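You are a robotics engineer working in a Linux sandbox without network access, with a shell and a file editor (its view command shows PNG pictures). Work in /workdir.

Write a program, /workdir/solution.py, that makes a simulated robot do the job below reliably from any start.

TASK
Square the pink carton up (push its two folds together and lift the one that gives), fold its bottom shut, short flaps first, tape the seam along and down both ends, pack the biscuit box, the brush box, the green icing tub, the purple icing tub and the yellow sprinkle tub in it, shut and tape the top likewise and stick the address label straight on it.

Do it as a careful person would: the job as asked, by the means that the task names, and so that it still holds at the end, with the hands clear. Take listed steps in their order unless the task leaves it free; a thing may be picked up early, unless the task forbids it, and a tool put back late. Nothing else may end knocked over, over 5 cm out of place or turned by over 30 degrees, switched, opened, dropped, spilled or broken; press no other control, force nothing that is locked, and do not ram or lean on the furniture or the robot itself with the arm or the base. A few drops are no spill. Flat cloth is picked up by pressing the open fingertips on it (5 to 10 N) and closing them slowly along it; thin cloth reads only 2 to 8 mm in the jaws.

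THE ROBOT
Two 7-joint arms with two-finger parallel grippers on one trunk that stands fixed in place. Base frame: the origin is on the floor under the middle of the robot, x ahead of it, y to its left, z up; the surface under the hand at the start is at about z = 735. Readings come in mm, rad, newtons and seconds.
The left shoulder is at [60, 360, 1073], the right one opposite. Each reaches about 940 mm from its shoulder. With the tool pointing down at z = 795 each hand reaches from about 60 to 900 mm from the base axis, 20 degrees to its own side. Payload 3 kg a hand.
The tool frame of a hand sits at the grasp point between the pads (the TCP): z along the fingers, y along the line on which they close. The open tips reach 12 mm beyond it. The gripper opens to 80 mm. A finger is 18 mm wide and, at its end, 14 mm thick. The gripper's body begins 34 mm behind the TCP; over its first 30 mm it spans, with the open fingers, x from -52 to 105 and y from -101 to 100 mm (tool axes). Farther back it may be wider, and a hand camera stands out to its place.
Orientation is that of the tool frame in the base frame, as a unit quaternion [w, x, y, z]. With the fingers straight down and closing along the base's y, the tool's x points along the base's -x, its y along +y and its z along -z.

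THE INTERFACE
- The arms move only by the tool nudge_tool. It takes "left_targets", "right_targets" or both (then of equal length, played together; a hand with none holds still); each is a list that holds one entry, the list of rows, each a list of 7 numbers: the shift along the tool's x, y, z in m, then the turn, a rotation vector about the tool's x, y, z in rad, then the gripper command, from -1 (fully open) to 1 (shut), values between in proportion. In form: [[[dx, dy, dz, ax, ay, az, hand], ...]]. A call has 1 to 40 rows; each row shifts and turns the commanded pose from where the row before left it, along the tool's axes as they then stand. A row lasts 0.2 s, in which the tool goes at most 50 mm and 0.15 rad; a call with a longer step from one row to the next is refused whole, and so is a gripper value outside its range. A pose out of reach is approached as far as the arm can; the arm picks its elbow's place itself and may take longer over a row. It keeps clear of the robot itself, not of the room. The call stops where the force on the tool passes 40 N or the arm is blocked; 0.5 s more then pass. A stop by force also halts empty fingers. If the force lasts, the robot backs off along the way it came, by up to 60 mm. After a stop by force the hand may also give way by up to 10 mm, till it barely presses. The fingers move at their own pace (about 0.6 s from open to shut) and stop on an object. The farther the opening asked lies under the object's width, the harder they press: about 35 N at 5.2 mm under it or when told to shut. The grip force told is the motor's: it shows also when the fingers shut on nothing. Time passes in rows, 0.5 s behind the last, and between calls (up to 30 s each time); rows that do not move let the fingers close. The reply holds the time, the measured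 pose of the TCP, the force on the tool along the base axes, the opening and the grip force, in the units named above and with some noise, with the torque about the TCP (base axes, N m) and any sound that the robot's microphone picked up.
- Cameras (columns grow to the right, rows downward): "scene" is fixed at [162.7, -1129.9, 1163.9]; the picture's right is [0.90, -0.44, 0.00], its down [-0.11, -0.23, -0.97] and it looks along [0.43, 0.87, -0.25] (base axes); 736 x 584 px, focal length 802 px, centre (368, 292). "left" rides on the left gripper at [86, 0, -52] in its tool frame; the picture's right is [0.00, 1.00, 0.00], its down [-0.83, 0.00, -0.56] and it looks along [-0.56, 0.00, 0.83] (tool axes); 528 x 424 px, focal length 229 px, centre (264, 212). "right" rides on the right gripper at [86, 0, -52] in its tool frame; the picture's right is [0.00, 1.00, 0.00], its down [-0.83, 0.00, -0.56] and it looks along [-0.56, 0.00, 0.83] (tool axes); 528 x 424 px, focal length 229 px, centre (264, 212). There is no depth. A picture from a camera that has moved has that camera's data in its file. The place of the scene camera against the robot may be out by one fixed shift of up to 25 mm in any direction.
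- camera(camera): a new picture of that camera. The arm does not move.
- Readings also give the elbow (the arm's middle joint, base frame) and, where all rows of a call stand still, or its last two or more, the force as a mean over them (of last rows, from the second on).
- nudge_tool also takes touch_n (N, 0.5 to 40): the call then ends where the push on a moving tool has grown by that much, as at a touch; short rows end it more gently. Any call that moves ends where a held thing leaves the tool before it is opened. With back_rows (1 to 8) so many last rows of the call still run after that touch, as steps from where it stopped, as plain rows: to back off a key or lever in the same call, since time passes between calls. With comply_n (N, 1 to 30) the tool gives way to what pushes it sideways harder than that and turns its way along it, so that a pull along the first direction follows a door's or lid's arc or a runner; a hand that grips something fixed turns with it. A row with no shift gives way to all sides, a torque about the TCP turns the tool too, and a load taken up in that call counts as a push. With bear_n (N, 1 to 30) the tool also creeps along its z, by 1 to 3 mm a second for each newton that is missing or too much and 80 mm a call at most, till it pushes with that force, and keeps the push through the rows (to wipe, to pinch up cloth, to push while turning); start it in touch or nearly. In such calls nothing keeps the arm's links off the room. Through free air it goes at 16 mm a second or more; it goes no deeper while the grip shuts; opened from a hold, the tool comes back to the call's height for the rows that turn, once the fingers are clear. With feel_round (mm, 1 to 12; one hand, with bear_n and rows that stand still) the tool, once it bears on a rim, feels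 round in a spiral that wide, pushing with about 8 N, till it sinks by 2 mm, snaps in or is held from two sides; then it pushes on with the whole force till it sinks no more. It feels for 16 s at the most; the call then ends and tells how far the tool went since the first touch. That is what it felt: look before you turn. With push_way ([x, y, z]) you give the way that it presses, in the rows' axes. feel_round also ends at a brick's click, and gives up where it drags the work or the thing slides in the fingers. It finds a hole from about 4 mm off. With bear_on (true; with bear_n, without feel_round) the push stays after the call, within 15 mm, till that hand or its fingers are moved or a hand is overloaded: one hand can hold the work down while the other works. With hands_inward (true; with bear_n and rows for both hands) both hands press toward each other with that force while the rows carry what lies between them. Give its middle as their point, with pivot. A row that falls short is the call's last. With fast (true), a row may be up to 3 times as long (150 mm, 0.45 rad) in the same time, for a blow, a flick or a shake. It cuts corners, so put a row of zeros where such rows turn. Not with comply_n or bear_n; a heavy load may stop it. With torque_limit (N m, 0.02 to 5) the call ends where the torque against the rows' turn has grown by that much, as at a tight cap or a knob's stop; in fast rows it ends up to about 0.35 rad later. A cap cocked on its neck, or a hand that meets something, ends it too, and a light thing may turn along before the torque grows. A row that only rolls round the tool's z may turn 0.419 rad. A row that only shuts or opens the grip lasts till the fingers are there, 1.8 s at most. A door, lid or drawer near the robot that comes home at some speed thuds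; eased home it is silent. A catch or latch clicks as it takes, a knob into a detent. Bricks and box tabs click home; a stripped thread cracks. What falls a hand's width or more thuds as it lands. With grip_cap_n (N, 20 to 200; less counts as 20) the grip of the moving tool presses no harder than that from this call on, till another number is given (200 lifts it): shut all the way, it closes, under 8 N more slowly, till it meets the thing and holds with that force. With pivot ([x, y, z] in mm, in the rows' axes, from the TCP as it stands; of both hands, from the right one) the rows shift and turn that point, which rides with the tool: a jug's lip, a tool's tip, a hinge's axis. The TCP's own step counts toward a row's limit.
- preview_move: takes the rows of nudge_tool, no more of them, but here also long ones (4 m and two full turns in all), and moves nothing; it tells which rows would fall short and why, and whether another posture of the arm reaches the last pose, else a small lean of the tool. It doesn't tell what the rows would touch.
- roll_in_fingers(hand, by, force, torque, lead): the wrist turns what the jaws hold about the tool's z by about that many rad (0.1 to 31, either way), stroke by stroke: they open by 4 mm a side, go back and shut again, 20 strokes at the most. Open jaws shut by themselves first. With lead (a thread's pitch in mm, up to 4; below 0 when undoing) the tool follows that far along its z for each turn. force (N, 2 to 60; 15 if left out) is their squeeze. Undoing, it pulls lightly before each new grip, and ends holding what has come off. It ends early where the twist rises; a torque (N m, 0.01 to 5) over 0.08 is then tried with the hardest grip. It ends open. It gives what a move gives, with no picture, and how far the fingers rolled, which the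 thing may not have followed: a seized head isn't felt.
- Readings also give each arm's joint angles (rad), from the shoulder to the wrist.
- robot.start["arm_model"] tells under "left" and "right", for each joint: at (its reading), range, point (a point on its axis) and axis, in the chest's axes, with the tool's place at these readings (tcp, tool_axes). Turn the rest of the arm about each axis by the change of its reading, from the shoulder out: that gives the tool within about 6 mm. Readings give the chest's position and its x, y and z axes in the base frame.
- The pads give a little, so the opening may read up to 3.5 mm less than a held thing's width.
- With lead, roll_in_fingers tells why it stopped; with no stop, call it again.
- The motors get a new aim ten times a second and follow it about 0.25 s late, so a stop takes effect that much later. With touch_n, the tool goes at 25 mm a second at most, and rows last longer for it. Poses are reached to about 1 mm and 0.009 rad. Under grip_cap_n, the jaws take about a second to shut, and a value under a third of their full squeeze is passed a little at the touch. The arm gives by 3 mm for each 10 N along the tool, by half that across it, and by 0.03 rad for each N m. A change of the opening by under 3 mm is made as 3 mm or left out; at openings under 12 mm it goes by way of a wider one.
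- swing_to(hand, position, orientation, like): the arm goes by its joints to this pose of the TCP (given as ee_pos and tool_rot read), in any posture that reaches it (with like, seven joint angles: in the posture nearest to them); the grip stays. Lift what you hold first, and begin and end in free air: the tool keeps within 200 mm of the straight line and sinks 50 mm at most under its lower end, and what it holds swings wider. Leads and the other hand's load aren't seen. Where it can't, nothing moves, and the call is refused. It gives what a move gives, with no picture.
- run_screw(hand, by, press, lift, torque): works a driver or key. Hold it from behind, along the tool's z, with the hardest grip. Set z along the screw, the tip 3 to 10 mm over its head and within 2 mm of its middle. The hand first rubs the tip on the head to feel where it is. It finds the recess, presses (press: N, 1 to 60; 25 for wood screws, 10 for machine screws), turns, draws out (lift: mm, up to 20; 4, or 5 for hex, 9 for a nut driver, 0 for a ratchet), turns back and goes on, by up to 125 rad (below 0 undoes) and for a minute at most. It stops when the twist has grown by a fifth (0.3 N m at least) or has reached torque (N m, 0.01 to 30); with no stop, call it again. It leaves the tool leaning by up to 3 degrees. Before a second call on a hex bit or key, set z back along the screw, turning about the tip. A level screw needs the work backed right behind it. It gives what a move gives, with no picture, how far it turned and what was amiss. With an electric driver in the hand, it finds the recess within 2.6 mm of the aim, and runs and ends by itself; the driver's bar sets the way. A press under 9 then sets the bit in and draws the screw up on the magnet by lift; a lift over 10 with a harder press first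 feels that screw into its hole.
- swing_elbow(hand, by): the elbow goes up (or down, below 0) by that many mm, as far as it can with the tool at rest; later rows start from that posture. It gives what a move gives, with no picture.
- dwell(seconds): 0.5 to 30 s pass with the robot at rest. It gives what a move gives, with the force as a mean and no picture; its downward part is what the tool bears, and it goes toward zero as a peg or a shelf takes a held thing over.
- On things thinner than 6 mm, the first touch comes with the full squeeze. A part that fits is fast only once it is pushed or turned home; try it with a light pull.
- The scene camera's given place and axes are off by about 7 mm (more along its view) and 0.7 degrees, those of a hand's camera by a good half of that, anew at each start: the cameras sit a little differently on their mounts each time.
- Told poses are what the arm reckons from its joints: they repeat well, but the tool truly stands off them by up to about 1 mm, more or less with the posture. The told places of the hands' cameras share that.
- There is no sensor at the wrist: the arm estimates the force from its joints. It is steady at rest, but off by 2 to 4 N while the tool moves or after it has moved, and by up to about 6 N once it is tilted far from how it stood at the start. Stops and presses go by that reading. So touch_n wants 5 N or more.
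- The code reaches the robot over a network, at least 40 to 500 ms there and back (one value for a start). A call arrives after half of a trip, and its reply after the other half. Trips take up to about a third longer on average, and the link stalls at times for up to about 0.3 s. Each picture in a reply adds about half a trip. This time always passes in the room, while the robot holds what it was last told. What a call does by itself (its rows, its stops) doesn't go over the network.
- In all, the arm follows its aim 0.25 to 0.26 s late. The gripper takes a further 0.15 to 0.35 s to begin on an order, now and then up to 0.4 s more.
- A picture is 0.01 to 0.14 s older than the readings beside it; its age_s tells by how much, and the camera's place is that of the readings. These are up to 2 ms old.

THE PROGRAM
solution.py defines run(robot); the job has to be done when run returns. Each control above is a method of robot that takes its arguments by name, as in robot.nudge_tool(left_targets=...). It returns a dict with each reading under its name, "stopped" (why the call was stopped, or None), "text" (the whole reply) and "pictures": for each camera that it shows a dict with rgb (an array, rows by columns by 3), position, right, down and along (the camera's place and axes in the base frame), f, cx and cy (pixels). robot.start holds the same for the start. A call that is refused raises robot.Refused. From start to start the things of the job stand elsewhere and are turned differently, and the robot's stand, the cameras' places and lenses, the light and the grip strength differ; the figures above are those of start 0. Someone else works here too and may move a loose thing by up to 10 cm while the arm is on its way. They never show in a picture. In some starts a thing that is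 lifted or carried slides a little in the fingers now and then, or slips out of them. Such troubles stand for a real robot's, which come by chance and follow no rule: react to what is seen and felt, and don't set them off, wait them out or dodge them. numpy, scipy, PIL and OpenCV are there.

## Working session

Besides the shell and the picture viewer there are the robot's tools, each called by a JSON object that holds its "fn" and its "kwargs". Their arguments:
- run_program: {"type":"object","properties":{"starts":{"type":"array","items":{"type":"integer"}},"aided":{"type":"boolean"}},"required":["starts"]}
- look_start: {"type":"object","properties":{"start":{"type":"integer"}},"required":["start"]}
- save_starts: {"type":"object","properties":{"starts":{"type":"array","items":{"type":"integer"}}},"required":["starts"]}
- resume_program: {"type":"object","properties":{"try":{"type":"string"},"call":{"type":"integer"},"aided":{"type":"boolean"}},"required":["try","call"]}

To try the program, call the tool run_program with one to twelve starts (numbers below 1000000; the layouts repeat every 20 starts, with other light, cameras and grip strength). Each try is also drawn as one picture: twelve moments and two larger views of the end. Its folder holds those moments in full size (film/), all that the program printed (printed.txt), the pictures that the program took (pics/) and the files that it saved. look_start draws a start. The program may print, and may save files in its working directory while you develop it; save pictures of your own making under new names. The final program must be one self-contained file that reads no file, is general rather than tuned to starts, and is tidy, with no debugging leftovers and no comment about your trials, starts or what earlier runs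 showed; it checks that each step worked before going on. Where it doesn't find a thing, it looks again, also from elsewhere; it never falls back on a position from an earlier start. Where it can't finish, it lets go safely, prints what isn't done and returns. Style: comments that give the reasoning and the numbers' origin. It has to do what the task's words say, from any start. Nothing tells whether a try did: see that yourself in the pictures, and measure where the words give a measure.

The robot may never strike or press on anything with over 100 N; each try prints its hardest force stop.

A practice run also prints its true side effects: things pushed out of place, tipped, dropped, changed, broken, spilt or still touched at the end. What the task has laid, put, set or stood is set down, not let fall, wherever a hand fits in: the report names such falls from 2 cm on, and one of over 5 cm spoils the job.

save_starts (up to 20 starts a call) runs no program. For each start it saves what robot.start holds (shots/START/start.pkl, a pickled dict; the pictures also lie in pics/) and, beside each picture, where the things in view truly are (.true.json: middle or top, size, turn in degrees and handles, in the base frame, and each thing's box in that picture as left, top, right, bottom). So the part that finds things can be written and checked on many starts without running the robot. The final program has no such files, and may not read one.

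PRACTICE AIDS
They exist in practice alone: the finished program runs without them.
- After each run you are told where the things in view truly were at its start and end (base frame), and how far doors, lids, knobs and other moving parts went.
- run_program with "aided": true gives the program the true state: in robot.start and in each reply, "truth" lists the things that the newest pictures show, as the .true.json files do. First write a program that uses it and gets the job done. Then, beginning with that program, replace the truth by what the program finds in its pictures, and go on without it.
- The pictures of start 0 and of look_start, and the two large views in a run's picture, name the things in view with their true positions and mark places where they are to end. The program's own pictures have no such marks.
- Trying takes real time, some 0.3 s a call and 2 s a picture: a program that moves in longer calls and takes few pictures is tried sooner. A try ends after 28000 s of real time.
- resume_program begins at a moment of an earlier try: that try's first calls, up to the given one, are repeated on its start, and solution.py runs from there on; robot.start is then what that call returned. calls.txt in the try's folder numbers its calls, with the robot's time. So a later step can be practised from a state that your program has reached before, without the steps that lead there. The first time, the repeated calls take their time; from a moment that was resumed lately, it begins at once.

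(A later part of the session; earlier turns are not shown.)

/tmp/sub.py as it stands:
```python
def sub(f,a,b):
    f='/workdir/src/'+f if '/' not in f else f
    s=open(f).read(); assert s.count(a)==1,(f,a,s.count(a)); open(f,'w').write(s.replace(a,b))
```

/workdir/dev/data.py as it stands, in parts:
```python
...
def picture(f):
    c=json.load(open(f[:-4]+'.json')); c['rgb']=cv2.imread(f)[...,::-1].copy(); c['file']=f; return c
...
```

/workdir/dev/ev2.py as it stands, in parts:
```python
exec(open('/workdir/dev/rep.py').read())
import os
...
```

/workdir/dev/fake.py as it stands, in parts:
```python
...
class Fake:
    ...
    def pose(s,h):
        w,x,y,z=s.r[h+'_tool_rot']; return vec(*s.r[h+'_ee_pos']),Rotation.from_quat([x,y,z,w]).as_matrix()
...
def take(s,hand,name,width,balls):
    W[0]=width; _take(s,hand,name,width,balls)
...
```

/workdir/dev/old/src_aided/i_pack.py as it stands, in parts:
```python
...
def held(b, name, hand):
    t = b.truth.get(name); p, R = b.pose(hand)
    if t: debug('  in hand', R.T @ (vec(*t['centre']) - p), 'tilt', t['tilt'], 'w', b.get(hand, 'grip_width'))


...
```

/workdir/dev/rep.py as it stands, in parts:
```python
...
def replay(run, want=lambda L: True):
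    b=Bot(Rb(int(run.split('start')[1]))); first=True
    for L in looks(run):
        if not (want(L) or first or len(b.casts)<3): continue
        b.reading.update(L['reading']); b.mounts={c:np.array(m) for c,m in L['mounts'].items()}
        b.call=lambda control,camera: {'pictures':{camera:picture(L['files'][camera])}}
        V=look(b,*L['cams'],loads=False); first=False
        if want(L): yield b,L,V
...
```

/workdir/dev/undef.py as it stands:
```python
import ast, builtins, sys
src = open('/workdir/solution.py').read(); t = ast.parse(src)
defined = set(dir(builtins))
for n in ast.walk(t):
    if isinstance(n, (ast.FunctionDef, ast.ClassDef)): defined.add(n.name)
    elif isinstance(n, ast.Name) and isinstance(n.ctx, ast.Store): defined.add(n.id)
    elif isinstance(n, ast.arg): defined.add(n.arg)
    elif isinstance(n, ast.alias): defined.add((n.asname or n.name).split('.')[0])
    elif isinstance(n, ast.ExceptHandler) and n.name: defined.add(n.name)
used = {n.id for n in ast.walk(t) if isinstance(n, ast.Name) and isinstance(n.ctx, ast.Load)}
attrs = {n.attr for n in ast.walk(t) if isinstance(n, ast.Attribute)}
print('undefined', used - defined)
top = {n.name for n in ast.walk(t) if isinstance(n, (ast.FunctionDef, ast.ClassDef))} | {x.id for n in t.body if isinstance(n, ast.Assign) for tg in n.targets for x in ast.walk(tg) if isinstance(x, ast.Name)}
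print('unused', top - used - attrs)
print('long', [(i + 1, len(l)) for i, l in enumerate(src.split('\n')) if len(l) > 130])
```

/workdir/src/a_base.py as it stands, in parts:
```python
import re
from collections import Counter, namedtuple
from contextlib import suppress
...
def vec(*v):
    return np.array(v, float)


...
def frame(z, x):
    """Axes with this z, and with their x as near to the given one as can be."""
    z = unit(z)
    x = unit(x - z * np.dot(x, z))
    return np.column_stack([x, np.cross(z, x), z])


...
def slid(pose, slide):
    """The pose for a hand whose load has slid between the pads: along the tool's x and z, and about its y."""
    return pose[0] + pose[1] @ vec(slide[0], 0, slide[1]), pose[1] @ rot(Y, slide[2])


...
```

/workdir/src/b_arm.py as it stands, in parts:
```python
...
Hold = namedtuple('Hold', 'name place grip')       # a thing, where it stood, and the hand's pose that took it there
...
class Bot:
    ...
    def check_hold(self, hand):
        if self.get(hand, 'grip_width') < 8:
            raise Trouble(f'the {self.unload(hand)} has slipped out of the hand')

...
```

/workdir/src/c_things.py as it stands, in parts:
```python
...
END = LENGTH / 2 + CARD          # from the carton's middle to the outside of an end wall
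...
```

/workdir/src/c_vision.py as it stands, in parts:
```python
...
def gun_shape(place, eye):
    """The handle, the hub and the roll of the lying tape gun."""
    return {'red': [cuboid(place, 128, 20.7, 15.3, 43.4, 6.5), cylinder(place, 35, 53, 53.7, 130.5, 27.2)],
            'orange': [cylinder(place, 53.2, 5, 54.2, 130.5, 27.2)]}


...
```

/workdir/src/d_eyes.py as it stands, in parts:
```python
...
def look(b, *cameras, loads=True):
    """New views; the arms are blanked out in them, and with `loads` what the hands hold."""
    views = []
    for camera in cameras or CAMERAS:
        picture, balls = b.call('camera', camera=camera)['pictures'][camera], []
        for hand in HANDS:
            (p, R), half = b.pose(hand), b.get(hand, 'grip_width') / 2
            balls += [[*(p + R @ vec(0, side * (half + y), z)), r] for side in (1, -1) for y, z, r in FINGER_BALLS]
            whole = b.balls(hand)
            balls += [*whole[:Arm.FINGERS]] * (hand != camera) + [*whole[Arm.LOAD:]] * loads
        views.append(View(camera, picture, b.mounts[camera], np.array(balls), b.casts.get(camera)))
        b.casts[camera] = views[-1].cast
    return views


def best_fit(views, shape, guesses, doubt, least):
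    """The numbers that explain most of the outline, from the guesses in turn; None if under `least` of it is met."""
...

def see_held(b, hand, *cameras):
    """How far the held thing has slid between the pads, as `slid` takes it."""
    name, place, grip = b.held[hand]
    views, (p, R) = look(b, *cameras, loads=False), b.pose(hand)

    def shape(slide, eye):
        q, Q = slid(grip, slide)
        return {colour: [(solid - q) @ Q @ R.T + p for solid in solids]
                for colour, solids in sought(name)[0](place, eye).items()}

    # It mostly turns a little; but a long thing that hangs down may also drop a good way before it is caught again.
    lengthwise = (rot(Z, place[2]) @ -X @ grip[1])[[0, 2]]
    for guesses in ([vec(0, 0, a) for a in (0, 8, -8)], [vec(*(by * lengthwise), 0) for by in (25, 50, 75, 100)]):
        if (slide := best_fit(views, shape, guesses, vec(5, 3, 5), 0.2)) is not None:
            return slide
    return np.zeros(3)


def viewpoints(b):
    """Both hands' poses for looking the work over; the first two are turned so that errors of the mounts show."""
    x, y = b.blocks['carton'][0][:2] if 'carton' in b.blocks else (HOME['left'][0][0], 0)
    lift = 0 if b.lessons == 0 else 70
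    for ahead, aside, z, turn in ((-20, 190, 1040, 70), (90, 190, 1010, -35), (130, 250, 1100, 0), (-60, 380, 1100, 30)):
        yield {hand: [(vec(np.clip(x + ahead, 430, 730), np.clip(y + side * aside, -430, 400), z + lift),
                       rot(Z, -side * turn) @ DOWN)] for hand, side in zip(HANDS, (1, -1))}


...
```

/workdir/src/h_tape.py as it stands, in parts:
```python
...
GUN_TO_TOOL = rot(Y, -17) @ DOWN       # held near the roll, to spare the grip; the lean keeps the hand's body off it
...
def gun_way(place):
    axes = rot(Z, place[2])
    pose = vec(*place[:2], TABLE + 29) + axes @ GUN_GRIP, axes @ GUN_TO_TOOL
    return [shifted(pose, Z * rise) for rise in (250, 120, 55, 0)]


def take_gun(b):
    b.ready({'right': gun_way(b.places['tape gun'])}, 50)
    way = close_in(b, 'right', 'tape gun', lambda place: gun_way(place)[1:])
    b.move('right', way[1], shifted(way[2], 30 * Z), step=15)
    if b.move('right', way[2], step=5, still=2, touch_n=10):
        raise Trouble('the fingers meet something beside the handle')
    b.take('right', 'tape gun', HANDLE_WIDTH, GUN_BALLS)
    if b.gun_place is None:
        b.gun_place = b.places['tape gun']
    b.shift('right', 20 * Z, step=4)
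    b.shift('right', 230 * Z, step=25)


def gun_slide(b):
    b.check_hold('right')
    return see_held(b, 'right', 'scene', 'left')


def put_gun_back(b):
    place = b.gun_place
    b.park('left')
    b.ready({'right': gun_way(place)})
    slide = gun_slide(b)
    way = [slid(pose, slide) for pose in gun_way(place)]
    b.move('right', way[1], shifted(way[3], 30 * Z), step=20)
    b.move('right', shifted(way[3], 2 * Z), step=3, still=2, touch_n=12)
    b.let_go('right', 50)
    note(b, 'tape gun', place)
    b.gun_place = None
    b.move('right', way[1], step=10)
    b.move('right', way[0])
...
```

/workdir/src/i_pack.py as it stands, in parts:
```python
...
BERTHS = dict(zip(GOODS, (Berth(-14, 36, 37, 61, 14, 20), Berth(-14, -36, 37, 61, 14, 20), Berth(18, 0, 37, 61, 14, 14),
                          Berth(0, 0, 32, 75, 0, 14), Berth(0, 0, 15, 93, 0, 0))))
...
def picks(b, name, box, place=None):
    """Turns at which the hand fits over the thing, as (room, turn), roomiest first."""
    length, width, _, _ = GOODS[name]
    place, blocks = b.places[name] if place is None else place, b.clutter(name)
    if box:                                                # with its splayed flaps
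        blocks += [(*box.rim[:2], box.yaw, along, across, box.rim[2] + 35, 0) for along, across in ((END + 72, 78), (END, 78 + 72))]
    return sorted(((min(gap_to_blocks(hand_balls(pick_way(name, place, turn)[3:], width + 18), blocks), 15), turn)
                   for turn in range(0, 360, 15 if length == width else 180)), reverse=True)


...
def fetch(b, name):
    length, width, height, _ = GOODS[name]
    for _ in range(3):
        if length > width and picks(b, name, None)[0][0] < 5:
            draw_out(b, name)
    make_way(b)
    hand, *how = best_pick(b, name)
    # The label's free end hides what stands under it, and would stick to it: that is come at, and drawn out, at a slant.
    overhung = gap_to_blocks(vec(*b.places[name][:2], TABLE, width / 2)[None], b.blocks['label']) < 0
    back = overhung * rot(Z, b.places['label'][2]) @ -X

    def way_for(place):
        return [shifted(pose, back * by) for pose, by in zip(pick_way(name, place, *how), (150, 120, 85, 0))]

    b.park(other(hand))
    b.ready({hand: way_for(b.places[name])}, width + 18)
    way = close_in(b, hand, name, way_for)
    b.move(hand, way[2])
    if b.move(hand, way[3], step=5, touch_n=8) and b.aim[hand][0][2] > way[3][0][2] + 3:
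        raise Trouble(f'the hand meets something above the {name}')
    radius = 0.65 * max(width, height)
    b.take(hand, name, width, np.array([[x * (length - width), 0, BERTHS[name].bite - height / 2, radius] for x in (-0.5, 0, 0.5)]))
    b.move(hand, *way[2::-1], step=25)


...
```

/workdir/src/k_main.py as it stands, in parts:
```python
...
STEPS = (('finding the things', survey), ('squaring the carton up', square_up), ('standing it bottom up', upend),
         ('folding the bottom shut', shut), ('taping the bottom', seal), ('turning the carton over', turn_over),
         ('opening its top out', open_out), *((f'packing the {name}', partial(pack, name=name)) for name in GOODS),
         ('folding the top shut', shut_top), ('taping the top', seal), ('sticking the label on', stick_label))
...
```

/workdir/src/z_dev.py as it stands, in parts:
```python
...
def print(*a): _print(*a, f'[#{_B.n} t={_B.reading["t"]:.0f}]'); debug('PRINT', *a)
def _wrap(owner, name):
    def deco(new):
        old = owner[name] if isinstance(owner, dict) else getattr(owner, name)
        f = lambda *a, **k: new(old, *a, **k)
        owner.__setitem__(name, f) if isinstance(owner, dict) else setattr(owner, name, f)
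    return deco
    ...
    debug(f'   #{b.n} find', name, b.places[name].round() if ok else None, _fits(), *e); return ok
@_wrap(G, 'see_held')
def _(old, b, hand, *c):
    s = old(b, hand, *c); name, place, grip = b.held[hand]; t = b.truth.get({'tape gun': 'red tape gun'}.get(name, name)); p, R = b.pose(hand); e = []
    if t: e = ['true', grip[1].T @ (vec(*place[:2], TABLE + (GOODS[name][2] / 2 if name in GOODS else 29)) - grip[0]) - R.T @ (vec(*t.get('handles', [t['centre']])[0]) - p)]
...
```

```bash
cd /workdir; cat > /tmp/p1.py <<'EOF'
exec(open('/tmp/sub.py').read())
sub('a_base.py', "import re\n", '''"""Makes up the pink carton, packs it, tapes it and labels it.

Things are found by fitting their known shapes to the edges of their colours in the three cameras. The arms
swing to each piece of work in postures that a model of them finds fit for the whole of it, and then follow
poses in the base frame. Each step of STEPS (at the end) checks its result by sight, sound or grip; after a
Trouble the hands withdraw, the work top is looked over anew, and the step does what is still missing.
"""
import re
''')
sub('i_pack.py', """        blocks += [(*box.rim[:2], box.yaw, along, across, box.rim[2] + 35, 0) for along, across in ((END + 72, 78), (END, 78 + 72))]
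""", """        blocks += [(*box.rim[:2], box.yaw, *halves, box.rim[2] + 35, 0) for halves in ((END + 72, 78), (END, 78 + 72))]
""")
sub('i_pack.py', """    radius = 0.65 * max(width, height)
    b.take(hand, name, width, np.array([[x * (length - width), 0, BERTHS[name].bite - height / 2, radius] for x in (-0.5, 0, 0.5)]))
""", """    balls = [[x * (length - width), 0, BERTHS[name].bite - height / 2, 0.65 * max(width, height)] for x in (-0.5, 0, 0.5)]
    b.take(hand, name, width, np.array(balls))
""")
s=open('/workdir/src/d_eyes.py').read()
i=s.index("def see_held"); j=s.index("def viewpoints")
open('/workdir/src/d_eyes.py','w').write(s[:i]+s[j:])
sub('h_tape.py', """def gun_slide(b):
    b.check_hold('right')
    return see_held(b, 'right', 'scene', 'left')
""", '''def gun_slide(b):
    """How far the gun has slid between the pads, as `slid` takes it."""
    b.check_hold('right')
    _, place, grip = b.held['right']
    views, (p, R) = look(b, 'scene', 'left', loads=False), b.pose('right')

    def shape(slide, eye):
        q, Q = slid(grip, slide)
        return {colour: [(solid - q) @ Q @ R.T + p for solid in solids] for colour, solids in gun_shape(place, eye).items()}

    # Mostly it turns a little; but while it hangs down it may also drop a good way before the pads catch it again.
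    back = -GUN_TO_TOOL[0, ::2]
    for guesses in ([vec(0, 0, turn) for turn in (0, 8, -8)], [vec(*(by * back), 0) for by in (25, 50, 75, 100)]):
        if (slide := best_fit(views, shape, guesses, vec(5, 3, 5), 0.2)) is not None:
            return slide
    return np.zeros(3)
''')
sub('z_dev.py', """@_wrap(G, 'see_held')
def _(old, b, hand, *c):
    s = old(b, hand, *c);""", """@_wrap(G, 'gun_slide')
def _(old, b):
    hand = 'right'; s = old(b);""")
EOF
python3 /tmp/p1.py; dev/b.sh; python3 - <<'EOF'
exec(open('/workdir/dev/rep.py').read())
for b,L,V in replay('084_start143', lambda L: L['n']==517):
    pl=vec(521,-405,3); b.held['right']=Hold('tape gun',pl,gun_way(pl)[-1]); b.call=lambda control,camera: {'pictures':{camera:picture(L['files'][camera])}}
    print(gun_slide(b))
EOF
timeout 550 python3 dev/fake.py 3:0 6:0 5:0.02 2>&1 | grep -v "^==" | tail -20; dev/b.sh final; python3 dev/undef.py; cat dev/fake.py | head -60 | cut -c1-200
```

```text
[ 73.8 -12.   -6.7]
moved
The carton is packed, taped and labelled.
The carton is packed, taped and labelled.
While squaring the carton up: a hand meets something beside the carton.
While squaring the carton up: fake stop.
While squaring the carton up: fake stop.
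While taping the bottom: the fingers meet something beside the handle.
While taping the bottom: the fingers meet something beside the handle.
While taping the bottom: fake stop.
While packing the green icing tub: fake stop.
While packing the green icing tub: fake stop.
While packing the purple icing tub: fake stop.
While taping the top: fake stop.
While sticking the label on: fake stop.
The carton is packed, taped and labelled.
undefined set()
unused {'__init__'}
long []
"""Dry run on a robot that only integrates its rows, with the eyes stubbed: finds crashes, tells nothing about physics."""
import sys, random
exec(open('/workdir/dev/world.py').read())
class Fake:
    class Refused(Exception): pass
    def __init__(s,i,p):
        s.start=Rb(i).start; s.p=p; s.rng=random.Random(i)
        s.r={k:v for k,v in s.start.items() if k not in('pictures','truth')}; s.r.update(text='',stopped=None); s.n=0
        s.arms={h:Arm(s.start['arm_model'][h],vec(*s.start['chest position']),sd) for h,sd in zip(HANDS,(1,-1))}
    def pose(s,h):
        w,x,y,z=s.r[h+'_tool_rot']; return vec(*s.r[h+'_ee_pos']),Rotation.from_quat([x,y,z,w]).as_matrix()
    def put(s,h,p,R,q=None):
        x,y,z,w=Rotation.from_matrix(R).as_quat(); s.r[h+'_ee_pos']=p; s.r[h+'_tool_rot']=[w,x,y,z]
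        s.r[h+'_joint angles']=s.arms[h].inverse((p,R),np.array([s.r[h+'_joint angles'] if q is None else q]))[0][0]
    def reply(s,dt,**k): s.n+=1; s.r['t']+=dt; return dict(s.r,**k)
    def nudge_tool(s,**k):
        stop=s.rng.random()<(s.p*10 if 'touch_n' in k else s.p)
        for h in HANDS:
            rows=k.get(h+'_targets',[[]])[0]
            for row in rows[:len(rows)//2] if stop else rows:
                assert np.linalg.norm(row[:3])<=0.05 and np.linalg.norm(row[3:6])<=0.15 and abs(row[6])<=1,row
                p,R=s.pose(h); s.put(h,p+R@vec(*row[:3])*1000,R@Rotation.from_rotvec(row[3:6]).as_matrix()); s.r[h+'_grip_width']=max(40*(1-row[6]),W[0])
        return s.reply(1, **({'stopped':'fake stop'} if stop else {}))
    def swing_to(s,hand,position,orientation,like):
        if s.rng.random()<10*s.p: raise s.Refused('fake')
        w,x,y,z=orientation; s.put(hand,vec(*position),Rotation.from_quat([x,y,z,w]).as_matrix(),like); return s.reply(3)
    def dwell(s,seconds): return s.reply(seconds)
    def camera(s,camera): return dict(s.reply(0.3),pictures={camera:s.start['pictures'][camera]})
W=[10]
_take=Bot.take
def take(s,hand,name,width,balls):
    W[0]=width; _take(s,hand,name,width,balls)
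Bot.take=take
def find_carton(b,views):
    if b.tube is None: b.tube=WORLD.tube
    if b.box and FK.rng.random()<0.02: b.box=Box(b.box.rim[0]+40,b.box.rim[1]+40,b.box.yaw,b.box.upright,0,list(b.box.flaps.values())); print('moved')
    b.blocks['carton']=(b.box or b.tube).blocks(); return True
def find(b,name,views): note(b,name,b.places.get(name,WORLD.places.get(name))); return True
def learn_mounts(b,views): b.lessons=1; b.edge=WORLD.edge
def see_held(b,*a): return np.zeros(3)
def lies_inside(b,n,v): return len(v)==1
_taped=taped
def taped(b): _taped(b); return True
def label_on_top(b): b.home(); return vec(0,0,90) if 'label' in b.packed else None
def make_room(b,flat): return False
_drag=Bot.drag
Bot.drag=lambda *a: None
_co=carry_out
def carry_out(b,words,step):
    print('==',words,FK.n,round(time.time()-T0),flush=True); return _co(b,words,step)
_route=Bot.route
def route(b,hand,pose,posture,refused):
    g,r=_route(b,hand,pose,posture,refused)
    if g<0: import traceback; print('   route',hand,round(g),len(r),[f.name for f in traceback.extract_stack()[-6:-3]],pose[0].round(),posture,b.aim[hand][0].round())
    return g,r
Bot.route=route
for a in sys.argv[1:]:
    i,p=a.split(':'); WORLD=world(int(i)); FK=Fake(int(i),float(p)); T0=time.time(); run(FK)
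```

```bash
cd /workdir; cat dev/b.sh; ls -la solution.py; wc -l solution.py src/*.py; ls runs | tail -15
```

```text
#!/bin/bash
# b.sh final | b.sh [experiment]
cd /workdir
if [ "$1" = final ]; then cat src/[a-y]_*.py > solution.py; else cat src/[a-z]_*.py ${1:+dev/$1.py} > solution.py; fi
python3 -m py_compile solution.py
-rw-r--r-- 1 agent agent 104206 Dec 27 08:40 solution.py
  2118 solution.py
   108 src/a_base.py
   424 src/b_arm.py
    79 src/c_things.py
   296 src/c_vision.py
   190 src/d_eyes.py
   109 src/e_stand.py
   146 src/f_flaps.py
   149 src/g_carry.py
   269 src/h_tape.py
   181 src/i_pack.py
   118 src/j_label.py
    49 src/k_main.py
   105 src/z_dev.py
  4341 total
078_start141
078_start146
079_start14
084_start140
084_start142
084_start143
084_start144
084_start147
084_start151
084_start152
084_start153
084_start154
084_start155
084_start156
084_start166
```

```bash
cd /workdir; dev/b.sh final; python3 dev/undef.py; grep -n "truth\|open(\|import " solution.py | head; cp solution.py /workdir/dev/final_v1.py; md5sum solution.py
```

```text
undefined set()
unused {'__init__'}
long []
8:import re
9:from collections import Counter, namedtuple
10:from contextlib import suppress
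11:from functools import partial
12:from itertools import product
14:import cv2
15:import numpy as np
16:from scipy.spatial.transform import Rotation
b91c30e8d01fcee229c0dfdfca4a3155  solution.py
```

{"fn": "run_program", "kwargs": {"starts": [300,301,302,303,304,305,306,307,308,309,310,311], "aided": false}}

```text
start 300: the program ran to its end; ended at 1022 s after 551 calls; force stops 0; side effects: none; picture: runs/085_start300/film.png
truly, at the start (base frame, mm): pink carton middle [586.0, -56.0, 737.0], turned -108.0 degrees; biscuit box middle [786.0, 44.0, 752.0], turned -62.0 degrees; pink carton inside top [544.0, -42.0, 813.0], turned -108.0 degrees; brush box middle [792.0, -124.0, 745.0], turned -71.0 degrees; green icing tub middle [752.0, -253.0, 753.0], turned -94.0 degrees; purple icing tub middle [564.0, 355.0, 753.0], turned -59.0 degrees; yellow sprinkle tub middle [658.0, 207.0, 753.0], turned 125.0 degrees; address label middle [811.0, 202.0, 810.0], turned -84.0 degrees; pink carton back top flap middle [625.0, -226.0, 746.0], turned to 0.0 degrees (shut 90.0, open 0.0); pink carton back wall middle [540.0, -199.0, 746.0], turned to 178.0 degrees (shut 90.0, open 0.0); pink carton right top flap middle [612.0, -253.0, 739.0], turned to -0.0 degrees (shut 90.0, open 0.0); pink carton right wall middle [531.0, -228.0, 739.0], turned to 2.0 degrees (shut 90.0, open 0.0); pink carton front top flap middle [671.0, -83.0, 737.0], turned to 0.0 degrees (shut 90.0, open 0.0); red tape gun middle [636.0, -384.0, 764.0], turned 3.0 degrees; pink carton back bottom flap middle [456.0, -171.0, 746.0], turned to 0.0 degrees (shut 90.0, open 0.0); pink carton left top flap middle [676.0, -54.0, 743.0], turned to 0.0 degrees (shut 90.0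, open 0.0)
truly, at the end (base frame, mm): pink carton middle [592.0, -44.0, 787.0], turned -92.0 degrees; address label middle [551.0, -38.0, 840.0], turned 179.0 degrees; pink carton right top flap middle [512.0, -113.0, 832.0], turned to 93.7 degrees (shut 90.0, open 0.0); pink carton right wall middle [512.0, -151.0, 787.0], turned to 88.2 degrees (shut 90.0, open 0.0); pink carton back top flap middle [476.0, -46.0, 838.0], turned to 90.1 degrees (shut 90.0, open 0.0); pink carton front top flap middle [553.0, -43.0, 838.0], turned to 90.4 degrees (shut 90.0, open 0.0); pink carton left top flap middle [518.0, 24.0, 831.0], turned to 95.2 degrees (shut 90.0, open 0.0); red tape gun middle [631.0, -386.0, 764.0], turned 3.0 degrees; pink carton left wall middle [517.0, 62.0, 787.0], turned to 88.2 degrees (shut 90.0, open 0.0); pink carton back wall middle [438.0, -45.0, 787.0], turned to 91.8 degrees (shut 90.0, open 0.0)
truly, parts that move: pink carton back top flap turns from 90 (shut) to 0 (open) degrees: 0 at the start, -124 to 90.5 on the way, 90.1 at the end; pink carton back wall turns from 90 (shut) to 0 (open) degrees: 178 at the start, 45 to 178 on the way, 91.8 at the end; pink carton right top flap turns from 90 (shut) to 0 (open) degrees: -0 at the start, -124.8 to 155.6 on the way, 93.7 at the end; pink carton right wall turns from 90 (shut) to 0 (open) degrees: 2 at the start, 2 to 135 on the way, 88.2 at the end; pink carton front top flap turns from 90 (shut) to 0 (open) degrees: 0 at the start, -122.7 to 90.5 on the way, 90.4 at the end; pink carton back bottom flap turns from 90 (shut) to 0 (open) degrees: 0 at the start, -100 to 90.4 on the way, 90 at the end; pink carton left top flap turns from 90 (shut) to 0 (open) degrees: 0 at the start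, -123.6 to 158.1 on the way, 95.2 at the end; pink carton right bottom flap turns from 90 (shut) to 0 (open) degrees: -0 at the start, -0 to 152.2 on the way, 89.7 at the end
While taping the top: the tape gun has slipped out of the hand.
The carton is packed, taped and labelled.

start 301: the program ran to its end; ended at 1056 s after 614 calls; force stops 0; side effects: none; picture: runs/085_start301/film.png
truly, at the start (base frame, mm): pink carton middle [438.0, 55.0, 737.0], turned -83.0 degrees; biscuit box middle [682.0, 77.0, 752.0], turned 6.0 degrees; pink carton inside top [394.0, 49.0, 813.0], turned -83.0 degrees; brush box middle [627.0, 213.0, 745.0], turned 7.0 degrees; green icing tub middle [693.0, -2.0, 753.0], turned 65.0 degrees; purple icing tub middle [404.0, 297.0, 753.0], turned -7.0 degrees; yellow sprinkle tub middle [389.0, 447.0, 753.0], turned 109.0 degrees; address label middle [575.0, 345.0, 810.0], turned -108.0 degrees; label feeder middle [600.0, 337.0, 772.0], turned -108.0 degrees; pink carton back top flap middle [545.0, -82.0, 746.0], turned to 0.0 degrees (shut 90.0, open 0.0); pink carton back wall middle [457.0, -93.0, 746.0], turned to 178.0 degrees (shut 90.0, open 0.0); pink carton front top flap middle [526.0, 67.0, 737.0], turned to 0.0 degrees (shut 90.0, open 0.0); pink carton left top flap middle [518.0, 96.0, 743.0], turned to 0.0 degrees (shut 90.0, open 0.0); pink carton right wall middle [461.0, -124.0, 739.0], turned to 2.0 degrees (shut 90.0, open 0.0); pink carton left wall middle [434.0, 85.0, 743.0], turned to 2.0 degrees (shut 90.0, open 0.0); pink carton left bottom flap middle [350.0, 74.0, 743.0], turned to 0.0 degrees (shut 90.0, open 0.0)
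truly, at the end (base frame, mm): pink carton middle [530.0, -27.0, 787.0], turned -92.0 degrees; address label middle [489.0, -17.0, 840.0], turned 179.0 degrees; pink carton right top flap middle [451.0, -95.0, 833.0], turned to 92.2 degrees (shut 90.0, open 0.0); red tape gun middle [521.0, -267.0, 764.0], turned 14.0 degrees; label feeder middle [599.0, 337.0, 772.0], turned -108.0 degrees; pink carton right wall middle [450.0, -133.0, 787.0], turned to 88.9 degrees (shut 90.0, open 0.0); pink carton left top flap middle [456.0, 42.0, 830.0], turned to 95.7 degrees (shut 90.0, open 0.0); pink carton front top flap middle [492.0, -26.0, 838.0], turned to 90.5 degrees (shut 90.0, open 0.0); pink carton back top flap middle [414.0, -27.0, 838.0], turned to 90.1 degrees (shut 90.0, open 0.0); pink carton left wall middle [456.0, 80.0, 787.0], turned to 88.9 degrees (shut 90.0, open 0.0)
truly, parts that move: pink carton back top flap turns from 90 (shut) to 0 (open) degrees: 0 at the start, -124.6 to 90.5 on the way, 90.1 at the end; pink carton back wall turns from 90 (shut) to 0 (open) degrees: 178 at the start, 45 to 178 on the way, 91.1 at the end; pink carton front top flap turns from 90 (shut) to 0 (open) degrees: 0 at the start, -122 to 90.5 on the way, 90.5 at the end; pink carton left top flap turns from 90 (shut) to 0 (open) degrees: 0 at the start, -123.7 to 159 on the way, 95.7 at the end; pink carton right wall turns from 90 (shut) to 0 (open) degrees: 2 at the start, 2 to 135 on the way, 88.9 at the end; pink carton left wall turns from 90 (shut) to 0 (open) degrees: 2 at the start, 2 to 135 on the way, 88.9 at the end; pink carton left bottom flap turns from 90 (shut) to 0 (open) degrees: 0 at the start, 0 to 153.1 on the way, 89.7 at the end; pink carton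 back bottom flap turns from 90 (shut) to 0 (open) degrees: 0 at the start, -101 to 90.4 on the way, 90 at the end
The carton is packed, taped and labelled.

start 302: the program ran to its end; ended at 1059 s after 627 calls; force stops 0; side effects: none; picture: runs/085_start302/film.png
truly, at the start (base frame, mm): pink carton middle [515.0, 115.0, 737.0], turned -90.0 degrees; biscuit box middle [782.0, 221.0, 752.0], turned -108.0 degrees; pink carton inside top [470.0, 115.0, 813.0], turned -90.0 degrees; brush box middle [704.0, -9.0, 745.0], turned -72.0 degrees; green icing tub middle [723.0, -145.0, 753.0], turned 170.0 degrees; purple icing tub middle [518.0, 286.0, 753.0], turned -159.0 degrees; yellow sprinkle tub middle [407.0, 414.0, 753.0], turned -58.0 degrees; address label middle [630.0, 345.0, 810.0], turned -90.0 degrees; label feeder middle [656.0, 345.0, 772.0], turned -90.0 degrees; pink carton left wall middle [515.0, 145.0, 743.0], turned to 2.0 degrees (shut 90.0, open 0.0); pink carton left top flap middle [600.0, 145.0, 743.0], turned to 0.0 degrees (shut 90.0, open 0.0); pink carton left bottom flap middle [430.0, 145.0, 743.0], turned to 0.0 degrees (shut 90.0, open 0.0); pink carton front top flap middle [604.0, 115.0, 737.0], turned to 0.0 degrees (shut 90.0, open 0.0); pink carton front bottom flap middle [426.0, 115.0, 737.0], turned to 0.0 degrees (shut 90.0, open 0.0); red tape gun middle [554.0, -286.0, 764.0], turned 10.0 degrees
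truly, at the end (base frame, mm): pink carton middle [588.0, -29.0, 787.0], turned -92.0 degrees; address label middle [547.0, -20.0, 840.0], turned 178.0 degrees; pink carton right top flap middle [508.0, -96.0, 832.0], turned to 93.6 degrees (shut 90.0, open 0.0); pink carton right wall middle [508.0, -134.0, 787.0], turned to 88.7 degrees (shut 90.0, open 0.0); red tape gun middle [564.0, -288.0, 764.0], turned 9.0 degrees; pink carton left top flap middle [514.0, 41.0, 832.0], turned to 93.8 degrees (shut 90.0, open 0.0); pink carton back top flap middle [473.0, -28.0, 838.0], turned to 90.1 degrees (shut 90.0, open 0.0); label feeder middle [656.0, 345.0, 772.0], turned -90.0 degrees; pink carton front top flap middle [550.0, -27.0, 838.0], turned to 90.4 degrees (shut 90.0, open 0.0); pink carton left wall middle [515.0, 79.0, 787.0], turned to 88.7 degrees (shut 90.0, open 0.0); pink carton back wall middle [435.0, -27.0, 787.0], turned to 91.3 degrees (shut 90.0, open 0.0)
truly, parts that move: pink carton left wall turns from 90 (shut) to 0 (open) degrees: 2 at the start, 2 to 135 on the way, 88.7 at the end; pink carton left top flap turns from 90 (shut) to 0 (open) degrees: 0 at the start, -124.4 to 155.9 on the way, 93.8 at the end; pink carton left bottom flap turns from 90 (shut) to 0 (open) degrees: 0 at the start, 0 to 153 on the way, 89.7 at the end; pink carton front top flap turns from 90 (shut) to 0 (open) degrees: 0 at the start, -120.7 to 90.5 on the way, 90.4 at the end; pink carton front bottom flap turns from 90 (shut) to 0 (open) degrees: 0 at the start, -100.5 to 90.4 on the way, 90 at the end; pink carton back wall turns from 90 (shut) to 0 (open) degrees: 178 at the start, 45 to 178 on the way, 91.3 at the end; pink carton back bottom flap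 turns from 90 (shut) to 0 (open) degrees: 0 at the start, -100.4 to 90.4 on the way, 90 at the end; pink carton right wall turns from 90 (shut) to 0 (open) degrees: 2 at the start, 2 to 135 on the way, 88.7 at the end
While packing the green icing tub: the hand meets something above the green icing tub.
The carton is packed, taped and labelled.

start 303: the program ran to its end; ended at 1125 s after 696 calls; force stops 0; side effects: parcel gun on the floor; picture: runs/085_start303/film.png
truly, at the start (base frame, mm): pink carton middle [575.0, 47.0, 737.0], turned -108.0 degrees; biscuit box middle [783.0, 119.0, 752.0], turned 71.0 degrees; pink carton inside top [532.0, 60.0, 813.0], turned -108.0 degrees; brush box middle [743.0, -155.0, 745.0], turned -101.0 degrees; green icing tub middle [659.0, -251.0, 753.0], turned -113.0 degrees; purple icing tub middle [682.0, 390.0, 753.0], turned -175.0 degrees; yellow sprinkle tub middle [530.0, 249.0, 753.0], turned 26.0 degrees; address label middle [728.0, 268.0, 810.0], turned -99.0 degrees; pink carton back top flap middle [614.0, -123.0, 746.0], turned to 0.0 degrees (shut 90.0, open 0.0); pink carton right top flap middle [601.0, -150.0, 739.0], turned to -0.0 degrees (shut 90.0, open 0.0); pink carton back wall middle [529.0, -96.0, 746.0], turned to 178.0 degrees (shut 90.0, open 0.0); pink carton right wall middle [520.0, -125.0, 739.0], turned to 2.0 degrees (shut 90.0, open 0.0); label feeder middle [754.0, 264.0, 772.0], turned -99.0 degrees; pink carton back bottom flap middle [445.0, -69.0, 746.0], turned to 0.0 degrees (shut 90.0, open 0.0); pink carton right bottom flap middle [439.0, -99.0, 739.0], turned to -0.0 degrees (shut 90.0, open 0.0); red tape gun middle [611.0, -379.0, 764.0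], turned 4.0 degrees
truly, at the end (base frame, mm): pink carton middle [587.0, -51.0, 787.0], turned -91.0 degrees; brush box middle [515.0, -52.0, 822.0], turned 179.0 degrees; address label middle [728.0, 268.0, 810.0], turned -99.0 degrees; pink carton right top flap middle [509.0, -119.0, 832.0], turned to 93.1 degrees (shut 90.0, open 0.0); pink carton back top flap middle [458.0, -49.0, 867.0], turned to 40.1 degrees (shut 90.0, open 0.0); pink carton front top flap middle [563.0, -51.0, 867.0], turned to 40.1 degrees (shut 90.0, open 0.0); pink carton right wall middle [509.0, -157.0, 787.0], turned to 89.6 degrees (shut 90.0, open 0.0); pink carton left top flap middle [512.0, 19.0, 832.0], turned to 93.7 degrees (shut 90.0, open 0.0); pink carton left wall middle [513.0, 57.0, 787.0], turned to 89.6 degrees (shut 90.0, open 0.0); pink carton back wall middle [434.0, -49.0, 787.0], turned to 90.4 degrees (shut 90.0, open 0.0)
truly, parts that move: pink carton back top flap turns from 90 (shut) to 0 (open) degrees: 0 at the start, -124.5 to 90.5 on the way, 40.1 at the end; pink carton right top flap turns from 90 (shut) to 0 (open) degrees: -0 at the start, -124.3 to 154.7 on the way, 93.1 at the end; pink carton back wall turns from 90 (shut) to 0 (open) degrees: 178 at the start, 45 to 178 on the way, 90.4 at the end; pink carton right wall turns from 90 (shut) to 0 (open) degrees: 2 at the start, 2 to 135 on the way, 89.6 at the end; pink carton back bottom flap turns from 90 (shut) to 0 (open) degrees: 0 at the start, -99.8 to 90.4 on the way, 90 at the end; pink carton right bottom flap turns from 90 (shut) to 0 (open) degrees: -0 at the start, -0 to 150.9 on the way, 89.7 at the end; pink carton front top flap turns from 90 (shut) to 0 (open) degrees: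 0 at the start, -123.7 to 90.5 on the way, 40.1 at the end; pink carton left bottom flap turns from 90 (shut) to 0 (open) degrees: 0 at the start, 0 to 152.2 on the way, 89.7 at the end
While taping the bottom: the tape gun has slipped out of the hand.
While packing the yellow sprinkle tub: the yellow sprinkle tub has slipped out of the hand.
While packing the yellow sprinkle tub: the yellow sprinkle tub has slipped out of the hand.
While taping the top: the tape gun has slipped out of the hand.
While taping the top: the tape gun is not seen.
While taping the top: the tape gun is not seen.
While taping the top: the tape gun is not seen.
While taping the top: the tape gun is not seen.
While taping the top: the tape gun is not seen.
Not done: taping the top, sticking the label on.

start 304: the program ran to its end; ended at 1103 s after 582 calls; force stops 0; side effects: none; picture: runs/085_start304/film.png
truly, at the start (base frame, mm): pink carton middle [505.0, 48.0, 737.0], turned -88.0 degrees; biscuit box middle [765.0, 119.0, 752.0], turned -30.0 degrees; pink carton inside top [460.0, 46.0, 813.0], turned -88.0 degrees; brush box middle [735.0, -85.0, 745.0], turned -105.0 degrees; green icing tub middle [747.0, -213.0, 753.0], turned -69.0 degrees; purple icing tub middle [537.0, 416.0, 753.0], turned -84.0 degrees; yellow sprinkle tub middle [409.0, 281.0, 753.0], turned -60.0 degrees; address label middle [744.0, 262.0, 810.0], turned -62.0 degrees; label feeder middle [767.0, 274.0, 772.0], turned -62.0 degrees; pink carton right wall middle [513.0, -132.0, 739.0], turned to 2.0 degrees (shut 90.0, open 0.0); pink carton back wall middle [511.0, -102.0, 746.0], turned to 178.0 degrees (shut 90.0, open 0.0); pink carton right top flap middle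 [597.0, -128.0, 739.0], turned to -0.0 degrees (shut 90.0, open 0.0); pink carton back top flap middle [600.0, -98.0, 746.0], turned to 0.0 degrees (shut 90.0, open 0.0); red tape gun middle [541.0, -348.0, 764.0], turned 9.0 degrees; pink carton right bottom flap middle [428.0, -136.0, 739.0], turned to -0.0 degrees (shut 90.0, open 0.0); pink carton back bottom flap middle [423.0, -106.0, 746.0], turned to 0.0 degrees (shut 90.0, open 0.0)
truly, at the end (base frame, mm): pink carton middle [586.0, -36.0, 787.0], turned -94.0 degrees; address label middle [543.0, -27.0, 840.0], turned 175.0 degrees; pink carton right top flap middle [502.0, -102.0, 831.0], turned to 94.3 degrees (shut 90.0, open 0.0); pink carton right wall middle [501.0, -140.0, 787.0], turned to 87.6 degrees (shut 90.0, open 0.0); red tape gun middle [544.0, -352.0, 764.0], turned 9.0 degrees; pink carton back top flap middle [470.0, -33.0, 838.0], turned to 90.1 degrees (shut 90.0, open 0.0); pink carton left top flap middle [516.0, 35.0, 832.0], turned to 93.0 degrees (shut 90.0, open 0.0); pink carton front top flap middle [548.0, -33.0, 838.0], turned to 90.3 degrees (shut 90.0, open 0.0); pink carton left wall middle [517.0, 73.0, 787.0], turned to 87.6 degrees (shut 90.0, open 0.0); pink carton back wall middle [432.0, -30.0, 787.0], turned to 92.4 degrees (shut 90.0, open 0.0)
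truly, parts that move: pink carton right wall turns from 90 (shut) to 0 (open) degrees: 2 at the start, 2 to 135 on the way, 87.6 at the end; pink carton back wall turns from 90 (shut) to 0 (open) degrees: 178 at the start, 45 to 178 on the way, 92.4 at the end; pink carton right top flap turns from 90 (shut) to 0 (open) degrees: -0 at the start, -124.4 to 156.6 on the way, 94.3 at the end; pink carton back top flap turns from 90 (shut) to 0 (open) degrees: 0 at the start, -124.3 to 90.5 on the way, 90.1 at the end; pink carton right bottom flap turns from 90 (shut) to 0 (open) degrees: -0 at the start, -0 to 151.4 on the way, 89.7 at the end; pink carton back bottom flap turns from 90 (shut) to 0 (open) degrees: 0 at the start, -100 to 90.3 on the way, 90 at the end; pink carton front top flap turns from 90 (shut) to 0 (open) degrees: 0 at the start, -122.7 to 90.4 on the way, 90.3 at the end; pink carton left wall turns from 90 (shut) to 0 (open) degrees: 2 at the start, 2 to 135 on the way, 87.6 at the end
The carton is packed, taped and labelled.

start 305: the program ran to its end; ended at 1105 s after 568 calls; force stops 0; side effects: none; picture: runs/085_start305/film.png
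truly, at the start (base frame, mm): pink carton middle [582.0, 13.0, 737.0], turned -93.0 degrees; biscuit box middle [791.0, 118.0, 752.0], turned 52.0 degrees; pink carton inside top [538.0, 15.0, 813.0], turned -93.0 degrees; brush box middle [781.0, -79.0, 745.0], turned -85.0 degrees; green icing tub middle [745.0, -205.0, 753.0], turned -90.0 degrees; purple icing tub middle [542.0, 406.0, 753.0], turned -15.0 degrees; yellow sprinkle tub middle [443.0, 236.0, 753.0], turned -104.0 degrees; address label middle [642.0, 274.0, 810.0], turned -82.0 degrees; pink carton back wall middle [575.0, -137.0, 746.0], turned to 178.0 degrees (shut 90.0, open 0.0); pink carton back bottom flap middle [486.0, -132.0, 746.0], turned to 0.0 degrees (shut 90.0, open 0.0); pink carton right wall middle [574.0, -167.0, 739.0], turned to 2.0 degrees (shut 90.0, open 0.0); pink carton right bottom flap middle [489.0, -163.0, 739.0], turned to -0.0 degrees (shut 90.0, open 0.0); label feeder middle [668.0, 278.0, 772.0], turned -82.0 degrees; pink carton back top flap middle [664.0, -141.0, 746.0], turned to 0.0 degrees (shut 90.0, open 0.0); red tape gun middle [594.0, -317.0, 764.0], turned 4.0 degrees; pink carton front bottom flap middle [493.0, 17.0, 737.0], turned to 0.0 degrees (shut 90.0, open 0.0)
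truly, at the end (base frame, mm): pink carton middle [594.0, -24.0, 787.0], turned -92.0 degrees; address label middle [555.0, -17.0, 840.0], turned 178.0 degrees; pink carton right top flap middle [514.0, -92.0, 831.0], turned to 94.6 degrees (shut 90.0, open 0.0); pink carton right wall middle [513.0, -130.0, 787.0], turned to 88.5 degrees (shut 90.0, open 0.0); pink carton left top flap middle [521.0, 45.0, 832.0], turned to 93.6 degrees (shut 90.0, open 0.0); red tape gun middle [594.0, -321.0, 764.0], turned 3.0 degrees; pink carton back top flap middle [478.0, -24.0, 838.0], turned to 90.1 degrees (shut 90.0, open 0.0); label feeder middle [667.0, 278.0, 772.0], turned -82.0 degrees; pink carton left wall middle [521.0, 84.0, 787.0], turned to 88.5 degrees (shut 90.0, open 0.0); pink carton front top flap middle [556.0, -23.0, 838.0], turned to 90.4 degrees (shut 90.0, open 0.0)
truly, parts that move: pink carton back wall turns from 90 (shut) to 0 (open) degrees: 178 at the start, 45 to 178 on the way, 91.5 at the end; pink carton back bottom flap turns from 90 (shut) to 0 (open) degrees: 0 at the start, -100.6 to 90.4 on the way, 90 at the end; pink carton right wall turns from 90 (shut) to 0 (open) degrees: 2 at the start, 2 to 135 on the way, 88.5 at the end; pink carton right bottom flap turns from 90 (shut) to 0 (open) degrees: -0 at the start, -0 to 152.9 on the way, 89.7 at the end; pink carton back top flap turns from 90 (shut) to 0 (open) degrees: 0 at the start, -124.1 to 90.5 on the way, 90.1 at the end; pink carton front bottom flap turns from 90 (shut) to 0 (open) degrees: 0 at the start, -101.3 to 90.5 on the way, 90 at the end; pink carton left wall turns from 90 (shut) to 0 (open) degrees: 2 at the start, 2 to 135 on the way, 88.5 at the end; pink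 carton left bottom flap turns from 90 (shut) to 0 (open) degrees: 0 at the start, 0 to 153.4 on the way, 89.7 at the end
While taping the top: the tape gun has slipped out of the hand.
The carton is packed, taped and labelled.

start 306: the program ran to its end; ended at 1119 s after 613 calls; force stops 0; side effects: none; picture: runs/085_start306/film.png
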